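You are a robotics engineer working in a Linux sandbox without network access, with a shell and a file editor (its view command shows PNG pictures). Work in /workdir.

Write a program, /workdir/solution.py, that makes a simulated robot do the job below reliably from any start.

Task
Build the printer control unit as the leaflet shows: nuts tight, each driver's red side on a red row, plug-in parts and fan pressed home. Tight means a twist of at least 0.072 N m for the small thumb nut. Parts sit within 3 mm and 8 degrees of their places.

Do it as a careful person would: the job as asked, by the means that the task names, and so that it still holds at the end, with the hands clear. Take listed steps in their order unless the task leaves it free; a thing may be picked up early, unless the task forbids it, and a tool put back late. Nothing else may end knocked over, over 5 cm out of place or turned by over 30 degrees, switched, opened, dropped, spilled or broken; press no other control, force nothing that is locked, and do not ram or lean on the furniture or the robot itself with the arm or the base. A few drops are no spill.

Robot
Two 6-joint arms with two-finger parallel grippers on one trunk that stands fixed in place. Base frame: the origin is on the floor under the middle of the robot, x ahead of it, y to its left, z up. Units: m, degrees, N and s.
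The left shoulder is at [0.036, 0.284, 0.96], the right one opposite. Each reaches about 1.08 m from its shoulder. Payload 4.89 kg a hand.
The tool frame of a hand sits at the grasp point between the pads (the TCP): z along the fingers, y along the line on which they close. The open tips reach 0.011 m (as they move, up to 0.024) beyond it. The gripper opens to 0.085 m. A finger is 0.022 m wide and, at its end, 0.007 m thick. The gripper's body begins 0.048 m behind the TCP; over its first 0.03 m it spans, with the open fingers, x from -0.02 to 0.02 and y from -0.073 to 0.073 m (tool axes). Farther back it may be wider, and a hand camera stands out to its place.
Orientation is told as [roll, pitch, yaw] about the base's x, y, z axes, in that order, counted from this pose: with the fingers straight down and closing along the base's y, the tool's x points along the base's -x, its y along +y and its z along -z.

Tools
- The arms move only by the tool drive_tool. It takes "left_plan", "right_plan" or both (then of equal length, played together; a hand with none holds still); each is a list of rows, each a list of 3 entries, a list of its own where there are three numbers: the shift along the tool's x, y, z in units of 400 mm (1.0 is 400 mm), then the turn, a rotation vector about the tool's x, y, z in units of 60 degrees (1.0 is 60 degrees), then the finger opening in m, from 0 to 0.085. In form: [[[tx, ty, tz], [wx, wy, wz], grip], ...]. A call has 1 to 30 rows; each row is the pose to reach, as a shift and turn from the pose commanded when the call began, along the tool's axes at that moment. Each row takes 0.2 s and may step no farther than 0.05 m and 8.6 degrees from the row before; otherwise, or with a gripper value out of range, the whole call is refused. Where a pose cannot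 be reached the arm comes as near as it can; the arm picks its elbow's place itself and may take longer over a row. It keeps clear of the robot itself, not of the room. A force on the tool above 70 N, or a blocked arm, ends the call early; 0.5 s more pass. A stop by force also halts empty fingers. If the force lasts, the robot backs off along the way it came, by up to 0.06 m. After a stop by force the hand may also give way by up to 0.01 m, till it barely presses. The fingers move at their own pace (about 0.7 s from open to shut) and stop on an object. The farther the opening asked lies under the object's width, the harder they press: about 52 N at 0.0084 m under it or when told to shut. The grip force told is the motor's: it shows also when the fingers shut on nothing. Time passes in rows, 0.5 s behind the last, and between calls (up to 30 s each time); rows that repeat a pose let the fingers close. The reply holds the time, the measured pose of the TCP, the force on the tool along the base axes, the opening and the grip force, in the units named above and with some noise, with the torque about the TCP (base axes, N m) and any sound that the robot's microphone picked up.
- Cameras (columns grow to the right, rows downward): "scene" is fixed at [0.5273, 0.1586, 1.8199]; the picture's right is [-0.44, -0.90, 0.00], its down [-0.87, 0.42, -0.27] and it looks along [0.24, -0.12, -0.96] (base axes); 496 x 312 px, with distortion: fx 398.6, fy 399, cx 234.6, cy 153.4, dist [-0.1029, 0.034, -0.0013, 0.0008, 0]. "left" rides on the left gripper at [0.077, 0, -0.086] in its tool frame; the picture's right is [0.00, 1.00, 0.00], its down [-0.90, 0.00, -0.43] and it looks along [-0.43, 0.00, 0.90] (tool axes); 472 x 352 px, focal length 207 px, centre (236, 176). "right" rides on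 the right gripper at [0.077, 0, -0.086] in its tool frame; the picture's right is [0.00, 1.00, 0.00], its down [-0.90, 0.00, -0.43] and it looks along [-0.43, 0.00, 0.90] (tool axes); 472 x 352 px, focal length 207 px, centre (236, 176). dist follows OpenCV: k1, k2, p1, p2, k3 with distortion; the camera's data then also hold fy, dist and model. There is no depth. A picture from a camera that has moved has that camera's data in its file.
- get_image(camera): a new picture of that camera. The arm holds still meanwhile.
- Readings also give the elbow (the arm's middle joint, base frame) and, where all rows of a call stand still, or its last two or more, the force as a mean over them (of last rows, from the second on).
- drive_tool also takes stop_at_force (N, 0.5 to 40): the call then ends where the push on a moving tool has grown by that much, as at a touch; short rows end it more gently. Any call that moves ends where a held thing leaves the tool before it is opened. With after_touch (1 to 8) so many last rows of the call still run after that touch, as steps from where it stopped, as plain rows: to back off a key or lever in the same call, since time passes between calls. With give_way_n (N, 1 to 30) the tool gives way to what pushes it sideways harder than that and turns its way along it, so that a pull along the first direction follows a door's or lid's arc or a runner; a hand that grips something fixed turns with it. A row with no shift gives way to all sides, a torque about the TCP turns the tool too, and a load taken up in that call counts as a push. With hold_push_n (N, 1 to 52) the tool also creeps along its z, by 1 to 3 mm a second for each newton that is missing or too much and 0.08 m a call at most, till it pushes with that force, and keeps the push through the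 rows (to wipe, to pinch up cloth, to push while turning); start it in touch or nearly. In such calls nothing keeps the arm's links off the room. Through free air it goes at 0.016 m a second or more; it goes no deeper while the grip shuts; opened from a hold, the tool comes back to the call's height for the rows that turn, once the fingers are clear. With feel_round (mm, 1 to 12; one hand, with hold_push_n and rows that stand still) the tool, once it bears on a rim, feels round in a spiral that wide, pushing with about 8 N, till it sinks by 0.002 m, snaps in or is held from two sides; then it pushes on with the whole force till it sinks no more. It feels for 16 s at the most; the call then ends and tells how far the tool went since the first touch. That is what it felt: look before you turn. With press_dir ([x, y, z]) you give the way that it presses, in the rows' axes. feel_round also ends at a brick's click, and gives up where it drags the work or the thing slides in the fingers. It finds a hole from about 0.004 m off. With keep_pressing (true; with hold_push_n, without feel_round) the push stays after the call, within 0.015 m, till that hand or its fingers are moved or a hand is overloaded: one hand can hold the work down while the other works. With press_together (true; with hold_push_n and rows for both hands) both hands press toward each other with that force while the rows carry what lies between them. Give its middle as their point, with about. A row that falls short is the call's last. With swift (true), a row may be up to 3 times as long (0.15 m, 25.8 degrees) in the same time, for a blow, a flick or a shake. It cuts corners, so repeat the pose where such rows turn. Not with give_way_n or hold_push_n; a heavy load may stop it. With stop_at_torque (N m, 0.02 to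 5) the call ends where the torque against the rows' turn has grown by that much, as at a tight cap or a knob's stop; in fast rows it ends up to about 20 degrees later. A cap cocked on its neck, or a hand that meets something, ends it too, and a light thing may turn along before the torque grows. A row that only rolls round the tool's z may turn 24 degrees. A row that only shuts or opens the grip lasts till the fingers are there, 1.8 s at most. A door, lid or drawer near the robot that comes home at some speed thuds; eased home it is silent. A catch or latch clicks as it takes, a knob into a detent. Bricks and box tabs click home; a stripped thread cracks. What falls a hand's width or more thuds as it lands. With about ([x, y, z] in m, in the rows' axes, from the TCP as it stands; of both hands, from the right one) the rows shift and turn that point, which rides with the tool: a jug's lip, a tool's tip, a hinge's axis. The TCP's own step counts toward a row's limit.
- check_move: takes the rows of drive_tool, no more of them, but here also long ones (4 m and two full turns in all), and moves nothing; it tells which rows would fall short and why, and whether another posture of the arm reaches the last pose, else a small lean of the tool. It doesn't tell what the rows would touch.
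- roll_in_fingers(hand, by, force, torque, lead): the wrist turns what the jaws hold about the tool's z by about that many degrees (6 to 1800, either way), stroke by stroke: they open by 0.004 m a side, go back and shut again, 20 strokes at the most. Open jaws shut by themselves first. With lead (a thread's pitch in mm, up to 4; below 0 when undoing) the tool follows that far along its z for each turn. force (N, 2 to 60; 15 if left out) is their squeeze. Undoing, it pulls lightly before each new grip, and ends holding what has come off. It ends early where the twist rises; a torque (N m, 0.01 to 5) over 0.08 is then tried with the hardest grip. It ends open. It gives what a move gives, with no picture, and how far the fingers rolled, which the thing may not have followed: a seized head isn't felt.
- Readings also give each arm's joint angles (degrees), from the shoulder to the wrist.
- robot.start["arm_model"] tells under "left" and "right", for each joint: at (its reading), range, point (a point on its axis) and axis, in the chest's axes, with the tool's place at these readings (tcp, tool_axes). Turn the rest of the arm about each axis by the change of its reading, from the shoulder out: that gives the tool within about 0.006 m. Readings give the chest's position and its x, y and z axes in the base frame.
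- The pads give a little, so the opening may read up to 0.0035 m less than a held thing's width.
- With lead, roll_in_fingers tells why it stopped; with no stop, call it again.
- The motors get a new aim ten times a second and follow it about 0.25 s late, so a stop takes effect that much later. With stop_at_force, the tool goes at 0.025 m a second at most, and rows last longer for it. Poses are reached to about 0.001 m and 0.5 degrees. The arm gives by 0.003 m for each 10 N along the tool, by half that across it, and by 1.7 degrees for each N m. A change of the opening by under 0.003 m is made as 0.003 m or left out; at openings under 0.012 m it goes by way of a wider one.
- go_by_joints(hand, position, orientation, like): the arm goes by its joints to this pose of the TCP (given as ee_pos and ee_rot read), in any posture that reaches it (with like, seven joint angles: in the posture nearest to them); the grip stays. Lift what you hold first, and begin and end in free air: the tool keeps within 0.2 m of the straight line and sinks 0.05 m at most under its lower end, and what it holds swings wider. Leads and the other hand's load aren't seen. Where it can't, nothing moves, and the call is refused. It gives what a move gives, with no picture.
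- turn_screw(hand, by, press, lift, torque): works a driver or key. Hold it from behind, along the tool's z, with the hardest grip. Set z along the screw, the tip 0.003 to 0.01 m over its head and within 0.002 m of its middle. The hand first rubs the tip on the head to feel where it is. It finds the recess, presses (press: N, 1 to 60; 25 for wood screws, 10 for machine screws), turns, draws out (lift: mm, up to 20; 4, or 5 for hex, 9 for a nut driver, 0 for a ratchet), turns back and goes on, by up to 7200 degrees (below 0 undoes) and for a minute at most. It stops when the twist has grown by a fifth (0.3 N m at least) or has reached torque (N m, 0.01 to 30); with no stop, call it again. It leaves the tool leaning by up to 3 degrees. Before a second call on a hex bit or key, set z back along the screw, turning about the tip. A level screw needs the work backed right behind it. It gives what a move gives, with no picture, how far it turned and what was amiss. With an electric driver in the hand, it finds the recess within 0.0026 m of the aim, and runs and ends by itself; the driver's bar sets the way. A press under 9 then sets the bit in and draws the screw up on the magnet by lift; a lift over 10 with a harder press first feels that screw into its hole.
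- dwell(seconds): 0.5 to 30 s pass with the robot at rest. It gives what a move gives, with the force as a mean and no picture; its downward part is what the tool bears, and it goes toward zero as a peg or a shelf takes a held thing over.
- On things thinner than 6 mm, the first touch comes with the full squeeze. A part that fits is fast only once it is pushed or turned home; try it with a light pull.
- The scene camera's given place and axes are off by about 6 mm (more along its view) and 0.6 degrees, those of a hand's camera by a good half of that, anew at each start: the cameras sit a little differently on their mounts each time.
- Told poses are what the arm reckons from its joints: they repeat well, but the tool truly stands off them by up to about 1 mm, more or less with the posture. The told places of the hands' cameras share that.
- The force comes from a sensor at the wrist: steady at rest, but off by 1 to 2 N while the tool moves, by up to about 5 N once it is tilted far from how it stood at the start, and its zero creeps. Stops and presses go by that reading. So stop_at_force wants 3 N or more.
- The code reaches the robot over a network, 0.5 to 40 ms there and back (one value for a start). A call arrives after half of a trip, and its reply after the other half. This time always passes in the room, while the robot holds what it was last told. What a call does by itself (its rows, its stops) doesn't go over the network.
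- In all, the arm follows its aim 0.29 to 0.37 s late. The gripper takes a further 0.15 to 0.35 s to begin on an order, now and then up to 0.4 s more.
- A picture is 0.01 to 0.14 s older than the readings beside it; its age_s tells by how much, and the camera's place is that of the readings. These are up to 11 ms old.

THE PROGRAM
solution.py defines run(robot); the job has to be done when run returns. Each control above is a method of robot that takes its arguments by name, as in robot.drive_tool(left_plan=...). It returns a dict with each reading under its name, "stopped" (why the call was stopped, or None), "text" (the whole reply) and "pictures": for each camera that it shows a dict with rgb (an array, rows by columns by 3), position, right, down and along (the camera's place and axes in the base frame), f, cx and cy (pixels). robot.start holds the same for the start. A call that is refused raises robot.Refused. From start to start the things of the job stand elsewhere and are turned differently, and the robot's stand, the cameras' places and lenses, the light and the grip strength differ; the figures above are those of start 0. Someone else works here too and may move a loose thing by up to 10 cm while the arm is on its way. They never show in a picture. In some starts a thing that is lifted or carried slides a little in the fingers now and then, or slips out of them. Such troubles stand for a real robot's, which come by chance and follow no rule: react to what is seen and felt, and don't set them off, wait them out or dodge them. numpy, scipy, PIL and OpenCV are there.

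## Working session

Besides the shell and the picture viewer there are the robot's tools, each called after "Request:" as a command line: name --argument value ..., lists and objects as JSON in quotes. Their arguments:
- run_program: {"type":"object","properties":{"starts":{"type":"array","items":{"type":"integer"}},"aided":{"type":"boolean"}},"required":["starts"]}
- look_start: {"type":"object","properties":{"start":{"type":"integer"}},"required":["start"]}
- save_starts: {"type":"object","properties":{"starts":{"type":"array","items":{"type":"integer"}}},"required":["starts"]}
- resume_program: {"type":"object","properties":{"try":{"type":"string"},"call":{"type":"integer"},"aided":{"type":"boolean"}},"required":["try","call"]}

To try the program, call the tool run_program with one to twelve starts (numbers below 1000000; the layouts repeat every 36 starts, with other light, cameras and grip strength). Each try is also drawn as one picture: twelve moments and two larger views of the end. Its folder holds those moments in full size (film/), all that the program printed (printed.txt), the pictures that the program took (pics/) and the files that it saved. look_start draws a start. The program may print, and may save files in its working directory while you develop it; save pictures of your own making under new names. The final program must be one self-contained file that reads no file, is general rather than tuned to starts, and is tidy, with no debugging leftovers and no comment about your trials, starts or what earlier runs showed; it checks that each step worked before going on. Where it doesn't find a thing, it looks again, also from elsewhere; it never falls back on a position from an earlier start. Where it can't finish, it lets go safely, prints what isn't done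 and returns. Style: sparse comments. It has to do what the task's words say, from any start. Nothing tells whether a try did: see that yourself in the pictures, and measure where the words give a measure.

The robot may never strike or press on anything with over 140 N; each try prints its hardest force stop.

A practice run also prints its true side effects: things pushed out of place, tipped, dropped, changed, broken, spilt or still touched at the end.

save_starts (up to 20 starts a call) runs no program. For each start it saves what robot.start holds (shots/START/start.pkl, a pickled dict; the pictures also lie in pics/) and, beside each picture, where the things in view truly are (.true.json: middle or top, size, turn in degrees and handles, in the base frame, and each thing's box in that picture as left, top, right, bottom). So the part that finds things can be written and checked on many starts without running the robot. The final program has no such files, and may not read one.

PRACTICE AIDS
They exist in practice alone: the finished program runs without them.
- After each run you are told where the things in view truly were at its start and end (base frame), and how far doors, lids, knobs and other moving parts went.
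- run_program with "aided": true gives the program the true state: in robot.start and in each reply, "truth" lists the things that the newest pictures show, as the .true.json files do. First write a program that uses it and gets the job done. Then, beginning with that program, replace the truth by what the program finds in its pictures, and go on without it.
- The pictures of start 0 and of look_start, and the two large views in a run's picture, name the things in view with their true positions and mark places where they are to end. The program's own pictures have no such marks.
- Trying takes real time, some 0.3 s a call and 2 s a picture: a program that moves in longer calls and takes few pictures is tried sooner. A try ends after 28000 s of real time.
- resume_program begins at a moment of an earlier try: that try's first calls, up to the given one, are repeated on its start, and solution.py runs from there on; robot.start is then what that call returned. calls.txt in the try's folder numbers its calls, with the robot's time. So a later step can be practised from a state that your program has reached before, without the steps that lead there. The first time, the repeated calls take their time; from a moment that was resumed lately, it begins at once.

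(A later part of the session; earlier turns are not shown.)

```bash
cd /workdir; cat dev/p6_scene.py dev/p7_grasps.py
```

```text
# ---------------------------------------------------------------- what lies where

DEBUG = __import__('collections').deque(maxlen=3)
NOTE = print
LANDMARK = {'supply': 'warm', 'board': 'blue'}
MOUNT_SPREADS = np.repeat((3 * MM, 0.35 * DEG), 3)


class Thing:
    def __init__(self, kind, pose, shape=None):
        self.kind, self.pose, self.shape = kind, pose, shape or SHAPES[kind]
        self.placed, self.failures, self.views, self.quality = False, 0, [], 1

    @property
    def centre(self):
        return apply(self.pose, self.shape.centre)

    @property
    def solid(self):
        return self.shape, self.pose

    def distance(self, points):
        return self.shape.distance(apply(inv(self.pose), points))


@functools.lru_cache
def resting_turns(kind, rest=0):
    up, step = RESTS[kind][rest], 3 if SHAPES[kind].radius > 0.08 else 10
    lying = Rotation.align_vectors([Z], [up])[0].as_matrix()
    yaws = [0] if kind in ROUND and abs(up[2]) == 1 else range(0, 360, step)
    return np.array([rot(Z * yaw * DEG) @ lying for yaw in yaws])


def guesses(kind, turns, view, sign, blob, floor):
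    """Poses of a thing on the floor given, one for each turn, that put its patch of that sign on the blob."""
    shape = SHAPES[kind]
    poses = np.tile(np.eye(4), (len(turns), 1, 1))
    poses[:, :3, :3] = turns
    poses[:, :3, 3] = view.on_plane(blob.mean(0), floor) - turns @ shape.centre
    poses[:, 2, 3] = floor - (turns[:, 2] @ shape.corners.T).min(1)
    for _ in range(2):
        counts = skin_counts(shape, poses, view) * (SIGN_OF[shape.skin[2]] == SIGNS.index(sign))
        middle = counts @ shape.skin[0] / np.maximum(counts.sum(1, keepdims=True), 1e-6)
        middle = np.einsum('nij,nj->ni', turns, middle) + poses[:, :3, 3]
        poses[:, :3, 3] += view.on_plane(np.tile(blob.mean(0), (len(turns), 1)), middle[:, 2]) - middle
    return poses


def best_of(shape, poses, views, count):
    """The poses that agree best, leaving out near copies of a better one."""
    chosen = []
    for T in poses[np.argsort(-agreement(shape, poses, views)[0])[:25 * count]]:
        if len(chosen) < count and all(gap(T, other)[0] > 15 or gap(T, other)[1] > 60 for other in chosen):
            chosen.append(T)
    return chosen


def nearest_views(views, point, count):
    seeing = [view for view in views if view.shows(point, 8 * MM)]
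    return sorted(seeing, key=lambda view: np.linalg.norm(view.pose[:3, 3] - point))[:count]


class Scene:
    """The table, the line where the leaflets stand, and the things in front of them."""

    def __init__(self):
        self.things, self.table, self.front, self.back, self.sides = [], None, None, None, None

    def all(self, *kinds):
        return [thing for thing in self.things if thing.kind in kinds]

    def one(self, kind):
        return next(iter(self.all(kind)), None)

    def loose(self, kind):
        return [thing for thing in self.all(kind) if not thing.placed]

    def others(self, thing):
        return [other.solid for other in self.things if other is not thing]

    def room(self, shape, T, skip=()):
        """The least distance in mm from a shape to the things and the leaflets; 30 at most."""
        corners, into = apply(T, shape.corners), inv(T)
        least = min(30 * MM, self.back - corners[:, 0].max())
        for thing in self.things:
            if thing not in skip and shape.distance(apply(into, thing.centre)) < thing.shape.radius + max(least, 0):
                dots = apply(into @ thing.pose, thing.shape.dots)
                dots = dots[(np.abs(dots - shape.centre) < shape.extent + max(least, 0)).all(1)]
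                least = min(least, thing.distance(corners).min(), shape.distance(dots).min(initial=1))
        return least / MM

    def height(self, shape, T):
        """How many mm a shape stays above the table."""
        return (apply(T, shape.corners)[:, 2].min() - self.table) / MM

    def find_large(self, kind, sign, views, floors):
        shape, turns, found = SHAPES[kind], resting_turns(kind), []
        for view in views:
            for blob in sorted(view.blobs(sign), key=len)[-8:]:
                where = view.on_plane(blob.mean(0), np.mean(floors))
                if len(blob) > 30 and where[0] < (self.back or 1.2) and abs(where[1]) < 0.7:
                    poses = np.concatenate([guesses(kind, turns, view, sign, blob, floor) for floor in floors])
                    found += best_of(shape, poses, [view], len(floors))
        if not found:
            return None
        lift, lean = (1, 0) if len(floors) == 1 else (6, 5 * (kind == 'board'))
        results = [climb(shape, T, nearest_views(views, apply(T, shape.centre), 5), (4, 4, lift, lean, lean, 2), 5 + lean)
                   for T in best_of(shape, np.array(found), views, 5)]
        T, _, share = max(results, key=lambda result: result[1])
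        return T if share > 0.25 else None

    def shift(self, thing, T):
        """Gives a thing a new pose; what is built on the supply goes along."""
        change = T @ inv(thing.pose)
        for other in self.things:
            if other is thing or thing.placed and other.placed:
                other.pose = change @ other.pose

    def locate(self, thing, view, held=()):
        """Measures the supply or the board in a picture; tells whether it was found."""
        for T in (thing.pose, None):
            if T is None:
                T = self.find_large(thing.kind, LANDMARK[thing.kind], [view], [thing.pose[2, 3]])
                if T is None or thing.placed and gap(T, thing.pose)[1] > 60:
                    return False
            lean = 0.15 if thing.placed else 1
            fit = refine(thing.shape, T, [view], (3, 3, 1, lean, lean, 1.5), self.others(thing) + list(held), reaches=(6, 4, 2.5, 2))
            DEBUG.append(('locate', thing.kind, fit.quality, fit.support, gap(fit.pose, thing.pose)))
            if fit.quality > 0.33 and fit.support > 60:
                self.shift(thing, fit.pose)
                thing.views = [view]
                return True
        return False

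    def plan_view(self, views, image, height, scale):
        """The mean of image(view) over the views, laid flat at a height; also the x and y of rows and columns."""
        xs, ys = np.arange(0.55, 1.25, scale), np.arange(-0.6, 0.7, scale)
        points = np.stack([*np.meshgrid(xs, ys, indexing='ij'), np.full((len(xs), len(ys)), height)], -1)
        total, weight = np.zeros((2, len(xs), len(ys)), np.float32)
        for view in views:
            uv = view.project(points)
            free = cv2.erode(view.free * (1 - view.covered(self.others(None))), np.ones((7, 7), np.uint8))
            say = view.sample(free, uv) / np.linalg.norm(points - view.pose[:3, 3], axis=-1) ** 4
            total, weight = total + say * view.sample(image(view), uv), weight + say
        return (total / np.maximum(weight, 1e-6)).astype(np.float32), xs, ys

    def find_bounds(self, views):
        """The white feet of the leaflets make one long bright step across the table, and its front edge another."""
        def steps(view):
            return np.clip(-cv2.Sobel(np.log(view.image[..., 0] + 20), -1, 0, 1, ksize=5) / -40, -1, 1)

        plan, xs, _ = self.plan_view(views, steps, self.table, 2 * MM)
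        depths = apply(self.one('supply').pose, SHAPES['supply'].corners)[:, 0]
        self.back = xs[(plan.mean(1) * (xs > depths.max() - 0.01)).argmax()]
        self.front = xs[(np.abs(np.median(plan, 1)) * (xs < min(depths.min() + 0.02, self.back - 0.2))).argmax()]

    def find_caddy(self, views):
        """The caddy is as grey as the table, but its slots and the sides of its blocks are dark."""
        def grooves(view):
            light = np.log(cv2.GaussianBlur(view.image[..., 0], (0, 0), 0.7) + 20)
            grey = 1 - cv2.dilate(view.signs[:5].max(0), np.ones((9, 9), np.uint8)) / np.float32(255)
            return np.minimum(cv2.morphologyEx(light, cv2.MORPH_BLACKHAT, np.ones((9, 9), np.uint8)), 0.6) * grey

        shape, scale, half = SHAPES['caddy'], 2.5 * MM, 42
        plan, xs, ys = self.plan_view(views, grooves, self.table + 10 * MM, scale)
        plan[xs > self.back - 0.01] = 0
        grid = np.stack([*np.mgrid[-half:half + 1, -half:half + 1] * scale, np.full((2 * half + 1,) * 2, 10 * MM)], -1)
        blocks = (shape.distance(grid) < 0).astype(np.float32)
        plate = (shape.distance(grid - Z * 8 * MM) < 0).astype(np.float32)
        pattern, found = blocks - plate * blocks.sum() / plate.sum(), []
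        for yaw in range(0, 360, 3):
            turned = cv2.warpAffine(pattern, cv2.getRotationMatrix2D((half, half), yaw, 1), pattern.shape)
            _, score, _, (column, row) = cv2.minMaxLoc(cv2.filter2D(plan, -1, turned, borderType=cv2.BORDER_CONSTANT))
            found.append((score, frame([xs[row], ys[column], self.table], rot(Z * yaw * DEG))))
        fits = [refine(shape, T, nearest_views(views, T[:3, 3], 3), (4, 4, 0.5, 0.1, 0.1, 3), self.others(None), reaches=(5, 4, 3, 2))
                for _, T in sorted(found, key=lambda entry: -entry[0])[:6]]
        best = max(fits, key=lambda fit: fit.support)
        if best.quality > 0.25:
            self.things.append(Thing('caddy', best.pose))

    def floors(self, point):
        """The heights of the surfaces that a small thing near this point may lie on."""
        floors = [self.table]
        for kind, levels in (('caddy', (5, 12)), ('supply', (DECK,)), ('board', (PCB_TOP, SOCKET_TOP))):
            for thing in self.all(kind):
                if (np.abs(apply(inv(thing.pose), point)[:2]) < thing.shape.half[0, :2] + 0.03).all():
                    floors += [thing.pose[2, 3] + level * MM for level in levels]
        return floors

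    def hidden(self, camera, point):
        """Whether something stands between a camera and what lies at a point."""
        to = apply(inv(camera), point)
        solids = [(thing.shape, inv(camera) @ thing.pose) for thing in self.things if np.linalg.norm(thing.centre - point) > 8 * MM]
        return first_hit(solids, unit(to)[None])[0][0] < np.linalg.norm(to) - 10 * MM

    def witnesses(self, views, point, count=3):
        return nearest_views([view for view in views if not self.hidden(view.pose, point)], point, count)

    def weigh(self, kind, T, views, leaning):
        """A thing fitted to the views by colour and then by outline, with a merit for how well it fits and rests."""
        shape, give = SHAPES[kind], np.array((2, 2, 3, 12, 12, 6) if leaning else (2, 2, 0.3, 1, 1, 6))
        T = climb(shape, T, views, give * 0.8, 5 if leaning else 3, 48 if leaning else 24)[0]
        near = [thing.solid for thing in self.things if thing.distance(apply(T, shape.centre)) < 0.04]
        fit = refine(shape, T, views, give, near, reaches=(2.5, 2))
        (score,), (area,) = agreement(shape, fit.pose[None], views)
        thing = Thing(kind, fit.pose)
        thing.views, thing.share, thing.quality = views, score / max(area, 1), fit.quality
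        afloat = abs(min(self.room(shape, fit.pose), self.height(shape, fit.pose))) * (fit.pose[2, 2] < 0.95 or kind in ROUND)
        usual = abs(fit.pose[2, :3] @ RESTS[kind][0]) > 0.9 and fit.pose[2, 2] > -0.5
        thing.merit = (score + 3 * fit.support - 1.2 * fit.length) / len(views) + 25 * usual - 20 * max(afloat - 1, 0)
        return thing

    def identify(self, sign, view, blob, views, tries=3):
        """The thing that best explains a blob, or an unknown obstacle, or None."""
        found, floors = [], self.floors(view.on_plane(blob.mean(0), self.table + 8 * MM))
        for floor, kind in itertools.product(floors, SUSPECTS[sign]):
            point = view.on_plane(blob.mean(0), floor + 8 * MM)
            seeing = [view] + [other for other in self.witnesses(views, point) if other is not view][:2]
            for rest, up in enumerate(RESTS[kind]):
                if up[2] < 1 or kind not in FUSES or floor > self.table:
                    poses = guesses(kind, resting_turns(kind, rest), view, sign, blob, floor)
                    for T in best_of(SHAPES[kind], poses, seeing, 1 if rest else tries - 1):
                        search = ((12, 12, 0, 0, 0, 15), 6, 48) if kind == 'fan' else ((1.5, 1.5, 0, 0, 0, 5), 2, 20)
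                        T, score, _ = climb(SHAPES[kind], T, seeing, *search)
                        found.append((score / len(seeing) * (1 if rest else 1.3), kind, T, seeing))
        found.sort(key=lambda entry: -entry[0])
        found = [self.weigh(kind, T, seeing, leaning) for score, kind, T, seeing in found[:tries] if score > 0
                 for leaning in {False, len(floors) > 1}]
        thing = max(found, key=lambda thing: thing.merit, default=None)
        DEBUG.append((sign, len(blob), found, thing and self.accounts(thing, view, blob, 1.2)))
        if thing and thing.merit > 35 and thing.quality > 0.3 and self.accounts(thing, view, blob, 1.2) > 0.75:
            return thing
        spread = view.on_plane(blob, self.table + 10 * MM)
        (x, y), sides, yaw = cv2.minAreaRect((spread[:, :2] / MM).astype(np.float32))
        if sign != 'bright' and min(sides) > 14 and len(floors) == 1:
            shape = Shape([box('table', 0, 0, *sides, 0, 28, trust=0)])
            return Thing('other', frame([x * MM, y * MM, self.table], rot(Z * yaw * DEG)), shape)
        return None

    @staticmethod
    def accounts(thing, view, blob, slack):
        """The share of a blob's pixels that look at a thing, or past it by less than slack mm."""
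        eye, radius = view.pose[:3, 3], thing.shape.radius + slack * MM
        rays = view.rays(blob[::1 + len(blob) // 40].astype(float)) @ view.pose[:3, :3].T
        nearest = rays @ (thing.centre - eye)
        if np.linalg.norm(eye + rays * nearest[:, None] - thing.centre, axis=1).min() > radius:
            return 0
        depths = nearest[:, None] + np.arange(-radius, radius, 1.5 * slack * MM)
        return (thing.distance(eye + rays[:, None] * depths[..., None]).min(1) < slack * MM).mean()

    def take_in(self, views):
        """Adds what these views show that is not known yet."""
        blobs = [(sign, view, blob) for view in views for sign in SUSPECTS for blob in view.blobs(sign)]
        blobs = [(sign, view, blob, view.on_plane(blob.mean(0), self.table + 6 * MM)) for sign, view, blob in blobs]
        blobs.sort(key=lambda b: (list(SUSPECTS).index(b[0]), not b[1].shows(b[3], 12 * MM), -len(b[2])))
        for sign, view, blob, where in blobs:
            distance = np.linalg.norm(view.pose[:3, 3] - where)
            area = len(blob) * (distance / view.f / MM) ** 2
            inside = self.front - 0.02 < where[0] < self.back - 4 * MM and abs(where[1]) < 0.66
            if not inside or distance > (0.42 if len(views) > 1 else 0.3) or area < 30 or not view.shows(where, 12 * MM * (len(views) == 1)):
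                continue
            if any(self.accounts(thing, view, blob, 3) > 0.5 for thing in self.things if thing.kind not in ('caddy', 'rest')):
                continue
            thing = self.on_table(view, sign, blob, views) and self.identify(sign, view, blob, views)
            if thing:
                self.things.append(thing)

    def review(self, view, target=None):
        """Forgets the loose things that have gone, measures the target anew, and adds what has turned up."""
        if target and target.kind in LANDMARK and not self.locate(target, view):
            raise Moved(f'the {target.kind} is not where it was')
        for thing in [thing for thing in self.things if thing.kind not in FIXTURES + ('board',) and not thing.placed]:
            near = np.linalg.norm(thing.centre - view.pose[:3, 3]) < 0.25
            if thing is target or near and view.shows(thing.centre, 10 * MM) and not self.hidden(view.pose, thing.centre):
                blobs = [(sign, blob) for sign in SUSPECTS if thing.kind in SUSPECTS[sign] for blob in view.blobs(sign)
                         if self.accounts(thing, view, blob, 4) > 0.4]
                if not blobs or thing is target:
                    self.things.remove(thing)
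                if blobs and thing is target:
                    sign, blob = max(blobs, key=lambda entry: len(entry[1]) * (thing.kind != 'driver' or entry[0] == 'blue'))
                    unmoved = agreement(thing.shape, thing.pose[None], [view])[0][0] > 0
                    better = self.identify(sign, view, blob, thing.views * int(unmoved), 6)
                    if better and better.kind != 'other':
                        vars(thing).update(vars(better), failures=thing.failures)
                    else:
                        thing.failures += 1
                    if thing.failures < 5:
                        self.things.append(thing)
        self.things = [thing for thing in self.things if thing.kind != 'other' or not view.shows(thing.centre, thing.shape.radius)
                       or np.linalg.norm(thing.centre - view.pose[:3, 3]) > 0.25 or self.hidden(view.pose, thing.centre + Z * 0.02)]
        self.take_in([view])

    def on_table(self, view, sign, blob, views):
        """Whether other views show the blob's colour at the same place, unlike things on the floor."""
        points = view.on_plane(np.tile(blob[len(blob) // 2], (12, 1)), self.table + np.linspace(0, 0.06, 12))
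        others = [other for other in self.witnesses(views, points[1], count=4) if other is not view]
        votes = [other.sample(cv2.dilate(other.signs[SIGNS.index(sign)], np.ones((7, 7), np.uint8)), other.project(points)[None])[0]
                 for other in others]
        return not others or np.mean(votes, 0).max() > 75


def find_mount(view):
    """How a camera sits on its hand, from where it sees the fingers."""
    def fit(start, reaches):
        result = Fit([(view, view.gripper, lambda x: inv(nudged(start, x)), [])], MOUNT_SPREADS, reaches)
        return result.support, nudged(start, result.x)

    starts = [shifted(CAMERA, CAMERA[:3, :3] @ offset * MM) for offset in itertools.product((-6, -3, 0, 3, 6), (-4, 0, 4), (-4, 0, 4))]
    return fit(max((fit(start, (4, 3)) for start in starts), key=lambda result: result[0])[1], (3, 2))[1]


def calibrate(views, things):
    """Refines the cameras' mounts together with the poses of large, level things that several views show."""
    arms = list(dict.fromkeys(view.arm for view in views))

    def mount(arm, x):
        return nudged(arm.mount, x[6 * arms.index(arm):])

    def pose(thing, x):
        k = 6 * len(arms) + 4 * things.index(thing)
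        return nudged(thing.pose, np.concatenate([x[k:k + 3], Z * x[k + 3]]))

    terms = [(view, view.gripper, lambda x, arm=arm: inv(mount(arm, x)), [])
             for arm in arms for view in [view for view in views if view.arm is arm][:3]]
    terms += [(view, thing.shape, lambda x, v=view, t=thing: inv(v.tool @ mount(v.arm, x)) @ pose(t, x),
               [other.solid for other in things if other is not thing])
              for thing in things for view in views if np.linalg.norm(view.pose[:3, 3] - thing.centre) < 0.36]
    x = Fit(terms, np.concatenate([MOUNT_SPREADS] * len(arms) + [[3 * MM] * 3 + [DEG]] * len(things)), (4, 3, 2, 2)).x
    for thing in things:
        thing.pose = pose(thing, x)
    for arm in arms:
        arm.mount = mount(arm, x)


# ---------------------------------------------------------------- grasps (mm, in the part's frame)

PAD = 11
FROM_ABOVE = {  # closing axis, width, and where the fingertips end; held so, a part can be set in
    'standoff': [(X, 12.9, (0, 0, 2)), (X, 12.9, (0, 0, 7.5))], 'nut': [(X, 15.6, (0, 0, 6)), (X, 15.6, (0, 0, 8.5))],
    'board': [(Y, 56, (0, 0, -3)), (X, 17.5, (0, -17, 3))], 'driver': [(X, 9.4, (0, 0, 8))],
    'plug': [(Y, 15.9, (0, 0, 7.5)), (X, 12.1, (0, 0, 7.5))], 'relay': [(Y, 14.8, (0, 0, 10.5)), (X, 16.2, (0, 0, 10.5))],
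    'supply': [(axis, width, (0, 44 * j, DECK + 1.5)) for axis, width in ((Y, 12), (X, 40.2)) for j in BOTH],
    'fan': [(Y, 40, (0, 0, 41)), (X, 44, (0, 0, 34))], **dict.fromkeys(FUSES, [(X, 5.2, (0, 0, 7))])}
FROM_SIDE = {  # closing axis, width, way of approach, fingertips; held so, a part's top is free for the other hand
    'standoff': [(Y, 12.9, X, (6, 0, -6))], 'nut': [(Y, 15.6, X, (7, 0, -5))], 'board': [], 'supply': [],
    'driver': [(Y, 20.5, X, (7, 0, -5.5)), (X, 15.25, Y, (0, 9.5, -5.5))],
    'plug': [(Y, 15.9, X, (5.5, 0, -6)), (X, 12.1, Y, (0, 7.5, -6))],
    'relay': [(X, 16.2, Y, (0, 7, -3)), (Y, 14.8, X, (7.5, 0, -3))],
    'fan': [(Y, 5.5, X, (6, 44.15 * j, 18)) for j in BOTH] + [(X, 44, Y, (0, -22, 18))],
    **dict.fromkeys(FUSES, [(Y, 18.3, unit(X - Z / 16), (2, 0, -6.5)), (X, 3.9, Y, (0, 8.5, -6.5))])}


class Grasp:
    """A tool pose in a part's frame. Its use is 'set', 'pass' to the other hand, or only to 'move' the part."""

    def __init__(self, use, width, closing, approach, tip, lean=0, cost=0.0):
        self.use, self.width, self.cost = use, width, cost + abs(lean) / 30
        shift = PAD * lean / 45
        rise = (PAD - abs(shift)) * abs(np.sin(lean * DEG))
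        self.tool = (frame((np.array(tip) - approach * rise) * MM, axes(closing, approach)) @ spin(Y, lean)
                     @ frame(np.array([shift, 0, -fingertip(width)]) * MM))


def turns(kind):
    """The turns about its own axis after which a part's faces lie as before."""
    return [rot(Z * yaw * DEG) for yaw in range(0, 360, 15 if kind in ROUND else 180)]


@functools.lru_cache
def top_grasps(kind):
    leans = (0, -10, 10, -20, 20) if kind in ('supply', 'board', 'standoff') else (0,)
    return [Grasp('set', width, R @ closing, -Z, tip, lean, 0.4 * rank)
            for rank, (closing, width, tip) in enumerate(FROM_ABOVE[kind]) for R in turns(kind) for lean in leans]


@functools.lru_cache
def side_grasps(kind):
    return [Grasp('pass', width, R @ unit(np.cross(Z, approach)), R @ approach, R @ tip, cost=1)
            for _, width, approach, tip in FROM_SIDE[kind] for R in turns(kind)]


def loose_grasps(thing):
    """Grasps across any pair of upright faces, upright or leaning."""
    shape, down = thing.shape, -thing.pose[2, :3]
    if thing.kind in LANDMARK:
        return []
    if thing.kind == 'fan':
        pinches = [(Y, 5.5, np.array([0, 44.15 * j, 18])) for j in BOTH] + [(X, 44, np.array([0, 0, 38]))]
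    else:
        pinches = [(axis, 2 * shape.extent @ axis / MM, shape.centre / MM) for axis in (X, Y, Z)]
    grasps = []
    for (closing, width, middle), R in itertools.product(pinches, turns(thing.kind)):
        if abs(R @ closing @ down) < 0.55 and width < 60:
            closing = R @ closing * (1 if abs(closing[2]) < 1 else np.sign(R[0, 0]) or 1)
            approach = unit(down - closing * (closing @ down))
            depth = min(((shape.corners / MM - middle) @ down).max() - 0.8, 8)
            grasps += [Grasp('move', width, closing, approach, middle + approach * depth, lean, 3)
                       for lean in (0, -12, 12, -24, 24, -36, 36, -45, 45)]
    return grasps


def bite(shape, tool, width):
    """How many mm the part's faces reach up between the pads."""
    x, y, z = apply(inv(tool), shape.dots).T / MM
    tip = fingertip(width)
    return min(tip - z[(np.abs(x) < PAD - 0.5) & (np.abs(side * y - width / 2) < 1.2)].min(initial=tip) for side in BOTH)


def above(T, mm):
    """The tool pose drawn back along the fingers."""
    return T @ frame(-Z * mm * MM)
```

```bash
cd /workdir; cat dev/p8_job.py
```

```text
# ---------------------------------------------------------------- moving about

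class Workcell:
    """Both arms, and what they know of the table."""

    def __init__(self, robot):
        readings = dict(robot.start)
        self.arms = [Arm(robot, hand, readings) for hand in HANDS]
        self.scene = Scene()

    def other(self, arm):
        return self.arms[arm is self.arms[0]]

    def room(self, arm, T, opening):
        """Free mm round the hand and what it holds, the table included."""
        solids = [(gripper(round(opening)), T)] + ([(arm.held.shape, T @ arm.hold)] if arm.held else [])
        return min(min(self.scene.room(*solid), self.scene.height(*solid)) for solid in solids)

    def route(self, arm, T, opening):
        """Poses that lead up, across and down to T, clear of everything known."""
        scene, start, hand = self.scene, arm.pose, gripper(round(opening))
        first, last = joints(arm.hand, start), joints(arm.hand, T)
        count = int(max(gap(start, T)[0] / 35, np.abs(last - first).max() / 12)) + 1
        stations = [frame(start[:3, 3] * (1 - t) + T[:3, 3] * t, tool_pose(arm.hand, first * (1 - t) + last * t))
                    for t in np.linspace(0, 1, count + 1)]
        ceiling = 35 if arm.held or count < 3 else 100
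        lifts = []
        for S in stations:
            S[0, 3] -= max(apply(S, hand.corners)[:, 0].max() + 0.016 - scene.back, 0) * (count > 2)
            lift = max(ceiling - scene.height(hand, S), 0)
            while lift < 150 and self.room(arm, shifted(S, Z * lift * MM), opening) < (15 if count > 2 else 5):
                lift += 10
            lifts.append(lift)
        for k, S in enumerate(stations):
            S[2, 3] += max(lifts[max(k - 1, 0):k + 2]) * MM
            while joints(arm.hand, S)[2] < JOINT_LOW[2]:
                S[:2, 3] += unit(SHOULDER * MIRROR[arm.hand] - S[:3, 3])[:2] * 3 * MM
        path, step = [start], 25 if arm.held else 40
        for S in stations[:1] * 2 + stations[1:] + stations[-1:] + [T]:
            path += straight(path[-1], S, step)
        return path[1:]

    def travel(self, arm, T, opening=None, alone=True):
        if alone:
            self.park(self.other(arm))
        widest = arm.width if opening is None else max(arm.width, opening)
        stopped = arm.follow(self.route(arm, T, np.clip(widest, 0, 85)) + [T], opening)
        if stopped or gap(arm.pose, T)[0] > 5:
            raise Setback(f'the {arm.hand} arm did not arrive: {stopped}')

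    def park(self, arm):
        place = np.array([0.6, 0.44, self.scene.table + 0.2]) * MIRROR[arm.hand]
        if np.linalg.norm(arm.pose[:3, 3] - place) > 0.02:
            self.travel(arm, downward(place), alone=False)

    def vantage(self, point, arms=None, unlike=()):
        """An arm and a pose for a close look at a point, from another side than the given views."""
        options = []
        for arm, yaw, lean, distance in itertools.product(arms or self.arms, range(0, 360, 30), (0, 15, 30), (55, 80, 110)):
            outward = unit((point - SHOULDER * MIRROR[arm.hand]) * (1, 1, 0))
            T = above(frame(point, rot(np.cross(outward, Z) * lean * DEG) @ rot(Z * yaw * DEG) @ DOWN), distance)
            sight = unit(apply(T, CAMERA[:3, 3]) - point)
            if not arm.held and arm.leeway(T, shifted(T, Z * 0.04)) > 0:
                cost = np.abs(joints(arm.hand, T) - joints(arm.hand, arm.pose)).max() / 150 + distance / 40
                cost += 3 * ramp(sight[2], 0.9, 1) + 3 * ramp(sight[2], 0.7, 0.4)
                cost += sum(3 * ramp(sight @ unit(view.pose[:3, 3] - point), 0.8, 1) for view in unlike)
                options.append((cost, arm, T))
        for _, arm, T in sorted(options, key=lambda option: option[0]):
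            if self.room(arm, T, 85) > 10 and not self.scene.hidden(T @ arm.mount, point):
                return arm, T
        raise Setback('found no place to look from')

    def sweep(self):
        """Pictures of the whole table, each arm taking its own half."""
        views = []
        for arm in self.arms:
            for x, pitch, ys in ((0.73, 0, (0.09, 0.29, 0.49)), (0.87, -10, (0.49, 0.29, 0.09))):
                for y in ys:
                    if arm.line(downward(np.array([x, y, 0.9]) * MIRROR[arm.hand], 0, pitch), 85, rest=1):
                        raise Setback('an arm was stopped above the table')
                    views.append(arm.look())
            arm.line(downward(np.array([0.6, 0.44, 0.93]) * MIRROR[arm.hand]))
        return views

    def survey(self):
        """Finds everything on the table anew, but for what is built already."""
        scene, first = self.scene, self.scene.sides is None
        for arm in self.arms if not first else ():
            self.park(arm)
        views = self.sweep()
        for arm in self.arms if first else ():
            arm.mount = find_mount([view for view in views if view.arm is arm][1])
        T = scene.find_large('supply', 'warm', views, np.arange(0.69, 0.78, 0.02) if first else [scene.table])
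        if T is None:
            raise Setback('the supply is not to be seen')
        T = refine(SHAPES['supply'], T, nearest_views(views, T[:3, 3], 5), (3, 3, 5 if first else 0.3, 0.05, 0.05, 1)).pose
        if first:
            scene.things, scene.table = [Thing('supply', T)], T[2, 3]
            scene.things[0].placed = True
            scene.find_bounds(views)
        scene.shift(scene.one('supply'), T)
        scene.things = [thing for thing in scene.things if thing.placed or thing.kind == 'rest']
        if not scene.one('board'):
            T = scene.find_large('board', 'blue', views, scene.table + np.array([12] if first else [0, 12, 30, 50]) * MM)
            if T is None:
                raise Setback('the board is not to be seen')
            scene.things.append(Thing('board', T))
        if first:
            calibrate(views, scene.things)
            scene.table = scene.one('supply').pose[2, 3]
            scene.things.append(Thing('rest', scene.one('board').pose))
        scene.find_caddy(views)
        scene.take_in(views)
        scene.sides = [extreme(thing.centre[1] for thing in scene.things) for extreme in (min, max)]

    def look_at(self, point, target=None, unlike=()):
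        arm, T = self.vantage(point, unlike=unlike)
        self.travel(arm, T, 85)
        view = arm.look()
        self.scene.review(view, target)
        return view

    def search(self, kind, near, radius):
        """Looks closely at the table, outward from a point, until one more thing of a kind turns up."""
        scene, views, known = self.scene, [], len(self.scene.loose(kind))
        grid = itertools.product(np.arange(scene.front + 0.02, scene.back - 0.01, 0.035), np.arange(-0.56, 0.6, 0.035))
        points = [near * (1, 1, 0)] + [np.array([x, y, 0]) for x, y in grid]
        points = sorted((point for point in points if np.linalg.norm(point - points[0]) < radius),
                        key=lambda point: np.linalg.norm(point - points[0]))
        for wanted, point in itertools.product((1, 2), points):
            point = point + Z * (scene.table + 8 * MM)
            while min(thing.distance(point) for thing in scene.things if thing.placed) < 0:
                point = point + Z * 8 * MM
            seen = [view for view in scene.witnesses(views, point) if np.linalg.norm(view.pose[:3, 3] - point) < 0.25]
            if len(seen) < wanted:
                with contextlib.suppress(Setback):
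                    views.append(self.look_at(point, unlike=seen))
                if len(scene.loose(kind)) > known:
                    return


# ---------------------------------------------------------------- taking, passing and putting down

class Handler(Workcell):
    def __init__(self, robot):
        super().__init__(robot)
        self.random = np.random.default_rng(0)

    def grasp_room(self, thing, grasp):
        """How to carry out a grasp here: its cost, the tool's pose and the opening to come in with; or None."""
        scene, shut = self.scene, gripper(round(grasp.width))
        T = thing.pose @ grasp.tool
        floor = 0.8 + (scene.height(*thing.solid) if thing.kind not in LANDMARK else 0)
        deepest = max(max(floor, 0.8) - scene.height(shut, T), 0) / -T[2, 2]
        for short in (0, 1.5, 3):
            S = above(T, deepest + short)
            if bite(thing.shape, inv(thing.pose) @ S, grasp.width) < 1.4:
                return None
            if scene.room(shut, S, [thing]) > 0.3:
                break
        else:
            return None
        options = []
        for margin in (14, 9, 6):
            opening = max(round(grasp.width + margin), 13)
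            room = min(scene.room(gripper(opening), above(S, back)) for back in (2, 14, 28))
            options.append((0.6 * max(3.5 - room, 0) + (14 - margin) / 10 + short / 3, S, opening, room))
            if room > 3.5:
                break
        best = min(options, key=lambda option: option[0])
        return best[:3] if best[3] > 0.8 else None

    def best_grasp(self, things, uses):
        """The cheapest workable way to take one of the things; uses(arm, thing, grasp) tells what would follow."""
        options = []
        for thing in things:
            for grasp in top_grasps(thing.kind) + side_grasps(thing.kind) + loose_grasps(thing):
                T = thing.pose @ grasp.tool
                for arm in self.arms if T[2, 2] < -0.6 else ():
                    q = joints(arm.hand, T)
                    if arm.leeway(T, above(T, 45)) > 0:
                        cost = grasp.cost + 2 * (1 + T[2, 2]) + np.abs(q - joints(arm.hand, arm.pose)).max() / 200
                        cost += thing.failures * (0.7 + self.random.random()) + 4 * ramp(thing.quality, 0.55, 0.3)
                        options.append((cost, arm, thing, grasp))
        best = (np.inf,)
        for cost, arm, thing, grasp in sorted(options, key=lambda option: option[0]):
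            if cost >= best[0]:
                break
            way = self.grasp_room(thing, grasp)
            if way and cost + way[0] < best[0]:
                extra = uses(arm, thing, grasp, way[1])
                if extra is not None and cost + way[0] + extra < best[0]:
                    best = (cost + way[0] + extra, arm, thing, grasp, *way[1:])
        return best[1:] or None

    def pick(self, find, uses):
        """Takes one of the things that find() gives, after a fresh look at it from above the grasp."""
        scene, latest = self.scene, None
        for _ in range(9):
            things = find()
            if not things:
                raise Missing('it is not to be seen')
            plan = self.best_grasp(things, uses)
            if not plan:
                thing = min(things, key=lambda thing: thing.failures)
                if thing.failures >= 3:
                    raise Setback('there is no way to take hold of it')
                thing.failures += 1
                self.look_at(thing.centre, thing, thing.views[:2])
                continue
            arm, thing, grasp, T, opening = plan
            distance, angle = gap(arm.pose, T)
            if thing.views and thing.views[0] is latest and latest.arm is arm and distance < 90 and angle < 50:
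                return self.take(*plan)
            for back, wide in ((35, 85), (35, opening + 20), (50, 85), (50, opening), (70, opening)):
                if self.room(arm, above(T, back), min(wide, 85)) > 8:
                    break
            self.travel(arm, above(T, back), min(wide, 85))
            latest = arm.look()
            count = len(scene.loose(thing.kind))
            scene.review(latest, thing)
            if len(scene.loose(thing.kind)) < count:
                NOTE('gone', thing.kind)
                self.search(thing.kind, thing.centre, 0.13)
        raise Setback('it could not be made out well enough')

    def take(self, arm, thing, grasp, T, opening):
        scene, shut = self.scene, gripper(round(grasp.width))
        self.travel(arm, above(T, 18), opening)
        arm.grip(opening)
        advance = fingertip(grasp.width) - fingertip(opening)
        lowest = thing.kind not in LANDMARK and scene.height(shut, T) < scene.height(*thing.solid) + 1.3
        touched = arm.line(above(T, -(2.2 + advance) * lowest), step=4, rest=1, stop_at_force=4)
        early = -apply(inv(T), arm.pose[:3, 3])[2] / MM
        NOTE('descent', thing.kind, grasp.use, 'lowest', lowest, 'touched', bool(touched), 'early %.1f' % early, arm.force)
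        if touched:
            arm.line(above(arm.pose, 0.8 + max(advance, 0)))
        hold = inv(T if touched and lowest and early < 1 else arm.pose) @ thing.pose
        arm.span = grasp.width
        if not touched or early < 2:
            arm.grip(0)
        NOTE('grip', 'width %.1f of %.1f' % (arm.width, grasp.width))
        if not arm.gripping or arm.opening:
            thing.failures += 1
            arm.grip(opening)
            arm.line(above(T, 30), step=10)
            raise Setback('the fingers did not get hold of it')
        arm.held, arm.hold = thing, hold
        if thing.kind != 'supply':
            scene.things.remove(thing)
            lifted = shifted(arm.pose, Z * 9 * MM)
            if arm.follow(straight(arm.pose, lifted, 5) + straight(lifted, above(lifted, 18), 6), stop_at_force=6) and arm.gripping:
                self.let_go(arm).failures += 1
                raise Setback('it is stuck')
            self.check_grip(arm)
        return arm, grasp

    def check_grip(self, arm):
        if not arm.gripping:
            raise Setback('it slipped from the fingers')

    def measure_hold(self, arm, view):
        """Finds how the part sits in the fingers now; it may have slid."""
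        self.check_grip(arm)
        kind, shape, T, others = arm.held.kind, arm.held.shape, view.tool @ arm.hold, self.scene.others(None)
        pivot = frame(apply(view.tool, Z * (fingertip(arm.span) - 3) * MM), view.tool)
        fits = [refine(shape, T, [view], (1.5, 0.25, 1, 0.7, 0.3 if kind in ROUND else 3, 0.7), others, pivot, (3, 2, 1.5))]
        for x, z, pitch in ((3, 0, 0), (-3, 0, 0), (0, 3, 0), (0, 0, 8), (0, 0, -8)):
            slid = pivot @ frame(np.array([x, 0, z]) * MM) @ spin(Y, pitch) @ inv(pivot) @ T
            fits.append(refine(shape, slid, [view], (1.5, 0.25, 1.5, 0.7, 4, 0.7), others, pivot, (3, 2, 1.5)))
        fit = max(fits, key=lambda fit: fit.quality + 0.13 * (fit is fits[0]))
        change = inv(pivot) @ fit.pose @ inv(T) @ pivot
        NOTE('hold', kind, view.number, 'q', [round(f.quality, 2) for f in fits], 'moved', (change[:3, 3] / MM).round(2), (rotvec(change) / DEG).round(1))
        if fit.quality > 0.15:
            arm.hold = inv(view.tool) @ fit.pose

    def let_go(self, arm, margin=10, back=25):
        thing = arm.held
        thing.pose, thing.views = arm.pose @ arm.hold, []
        arm.grip(max(arm.span + margin, 12.5))
        arm.held = None
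        if thing not in self.scene.things:
            self.scene.things.append(thing)
        arm.line(above(arm.pose, back), step=8)
        return thing

    def spots(self, near, step=0.02):
        """Places on the table with how much free room they have, in mm, and how far they are from a point."""
        scene = self.scene
        points = np.array(list(itertools.product(np.arange(scene.front + 0.03, scene.back - 0.07, step),
                                                 np.arange(*scene.sides, step), [scene.table + 5 * MM])))
        free = np.min([thing.distance(points) for thing in scene.things], 0)
        return points, free / MM, np.linalg.norm((points - near)[:, :2], axis=1) / MM

    def meeting(self, giver, grasp):
        """A pose of the part, low over the table, where the other hand can take it with this grasp; and its cost."""
        taker, own = self.other(giver), inv(giver.hold)
        local = axes(unit(own[:3, 2] - grasp.tool[:3, 2]), -unit(own[:3, 2] + grasp.tool[:3, 2]))
        points, free, far = self.spots(giver.pose[:3, 3], 0.04)
        costs = far / 150 + 3 * ramp(free, 50, 0) + 3 * ramp(points[:, 0] - self.scene.front, 0.12, 0.03) + 4 * np.abs(points[:, 1])
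        options = [(costs[k] + abs(yaw) / 40 + abs(tip) / 15 + height / 40, k, yaw, tip, height) for k in np.argsort(costs)[:25]
                   for yaw in (0, -20, 20, -40, 40) for tip in (0, -12, 12) for height in (55, 80, 115)]
        facing = axes(-Y * MIRROR[giver.hand], Z)
        for cost, k, yaw, tip, height in sorted(options):
            R = rot(Z * yaw * DEG) @ rot(X * tip * DEG) @ facing @ local.T
            P = frame(points[k] + Z * height * MM - R @ giver.held.shape.centre, R)
            A, B = P @ own, P @ grasp.tool
            if (giver.leeway(A, above(A, 50)) > 2 and taker.leeway(B, above(B, 50)) > 2
                    and self.room(giver, A, giver.span + 12) > 14 and self.room(taker, B, grasp.width + 12) > 14):
                return cost, P
        return None

    def passable(self, giver, grasp):
        """Whether the other hand's fingers stay clear of the giver's with this grasp."""
        own, T = gripper(round(giver.span)), giver.hold @ grasp.tool
        return min(own.distance(apply(T, gripper(round(grasp.width + margin)).dots)).min() for margin in (0, 12)) > 1.2 * MM

    def hand_over(self, giver, grasps):
        """Passes the part to the other hand, which takes it with one of the grasps."""
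        scene, taker, thing = self.scene, self.other(giver), giver.held
        options = [(self.meeting(giver, grasp), cost + grasp.cost, grasp) for cost, grasp in grasps[:8]]
        options = [(found[0] + cost, found[1], grasp) for found, cost, grasp in options if found]
        if not options:
            raise Setback('the hands cannot meet')
        _, P, grasp = min(options, key=lambda option: option[0])
        self.travel(giver, P @ inv(giver.hold))
        self.measure_hold(giver, giver.look())
        if not self.passable(giver, grasp):
            raise Setback('it has slid too far into the fingers to be passed on')
        T, opening = giver.pose @ giver.hold @ grasp.tool, grasp.width + 12
        hand = Thing('other', giver.pose, gripper(round(giver.span)))
        scene.things.append(hand)
        try:
            self.travel(taker, above(T, 45), opening, alone=False)
        finally:
            scene.things.remove(hand)
        self.check_grip(giver)
        taker.line(above(T, 12), step=12)
        touched = taker.line(T, step=4, rest=1, stop_at_force=4)
        early = -apply(inv(T), taker.pose[:3, 3])[2] / MM
        taker.span = grasp.width
        if early < 2:
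            if touched:
                taker.line(above(taker.pose, 1))
            taker.grip(0)
        NOTE('handover', 'touched', bool(touched), 'early %.1f' % early, 'width %.1f of %.1f' % (taker.width, grasp.width), giver.force, taker.force)
        if taker.opening or not taker.gripping:
            taker.grip(opening)
            taker.line(above(T, 50), step=12)
            raise Setback('the other hand did not get hold of it')
        hold = inv(taker.pose) @ giver.pose @ giver.hold
        giver.grip(max(giver.span + 12, 13))
        giver.held, taker.held, taker.hold = None, thing, hold
        giver.line(above(giver.pose, 50), step=12)
        self.check_grip(taker)
        return taker

    def resting_place(self, arm, thing, hold, width, pickers=(), keep_out=None):
        """A tool pose that lays the thing down where one of the pickers can take it well; or None.

        Without pickers the thing goes down just as it is held, wherever there is room.
        """
        scene, shape, kind = self.scene, thing.shape, thing.kind
        points, free, far = self.spots(thing.centre)
        if keep_out:
            free = np.minimum(free, keep_out(points))
        free -= min(shape.radius / MM, 55)
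        costs = far / 100 + 6 * ramp(free, 35, 8) + 3 * ramp(points[:, 0] - scene.front - shape.radius, 0.06, 0.01)
        good = [k for k in np.argsort(costs) if free[k] > 8 and points[k, 0] > scene.front + min(shape.radius, 0.05) + 0.01
                and any(picker.spans(points[k]) for picker in pickers or [arm])][:40]
        level, up = thing.pose[:3, :3], thing.pose[2, :3]
        if pickers:
            rests = [R @ rest for rest in RESTS[kind] for R in turns(kind) if -0.5 < rest[2] and (rest[2] < 0.9 or kind in STANDING)]
            rest = max(rests, key=lambda rest: rest @ up - abs(rest @ inv(hold)[:3, 1]))
            level = level @ Rotation.align_vectors([up], [rest])[0].as_matrix()
        shut, yaws = gripper(round(width)), sorted(range(-150, 181, 30), key=abs)
        for k, yaw in itertools.product(good, yaws):
            R = rot(Z * yaw * DEG) @ level
            P = frame(points[k] - R @ shape.centre, R)
            P[2, 3] -= scene.height(shape, P) * MM
            T = P @ inv(hold)
            T[2, 3] -= min(scene.height(shut, T), 0) * MM
            if (T[2, 2] < -0.55 and arm.leeway(T, above(T, 30)) > 0 and scene.room(gripper(round(width + 12)), T) > 6
                    and scene.room(shape, P) > 8 and (not pickers or self.takeable(Thing(kind, P), pickers))):
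                return T
        return None

    def takeable(self, thing, pickers):
        return any(T[2, 2] < -0.9 and picker.leeway(T, above(T, 45)) > 3 and self.grasp_room(thing, grasp)
                   for grasp in top_grasps(thing.kind) + side_grasps(thing.kind)
                   for T in [thing.pose @ grasp.tool] for picker in pickers)

    def put_down(self, arm, pickers, keep_out=None):
        arm.held.pose = arm.pose @ arm.hold
        for wanted in (pickers, ()):
            T = self.resting_place(arm, arm.held, arm.hold, arm.span, wanted, keep_out)
            if T is not None:
                self.travel(arm, shifted(T, Z * 15 * MM))
                self.check_grip(arm)
                return self.set_free(arm, 20)
        raise Setback('there is no place to put it down')

    def set_free(self, arm, depth):
        """Lowers the held thing until it touches, and lets it go."""
        if arm.line(shifted(arm.pose, -Z * depth * MM), step=4, rest=1, stop_at_force=4):
            arm.line(shifted(arm.pose, Z * 0.6 * MM))
        return self.let_go(arm)
```

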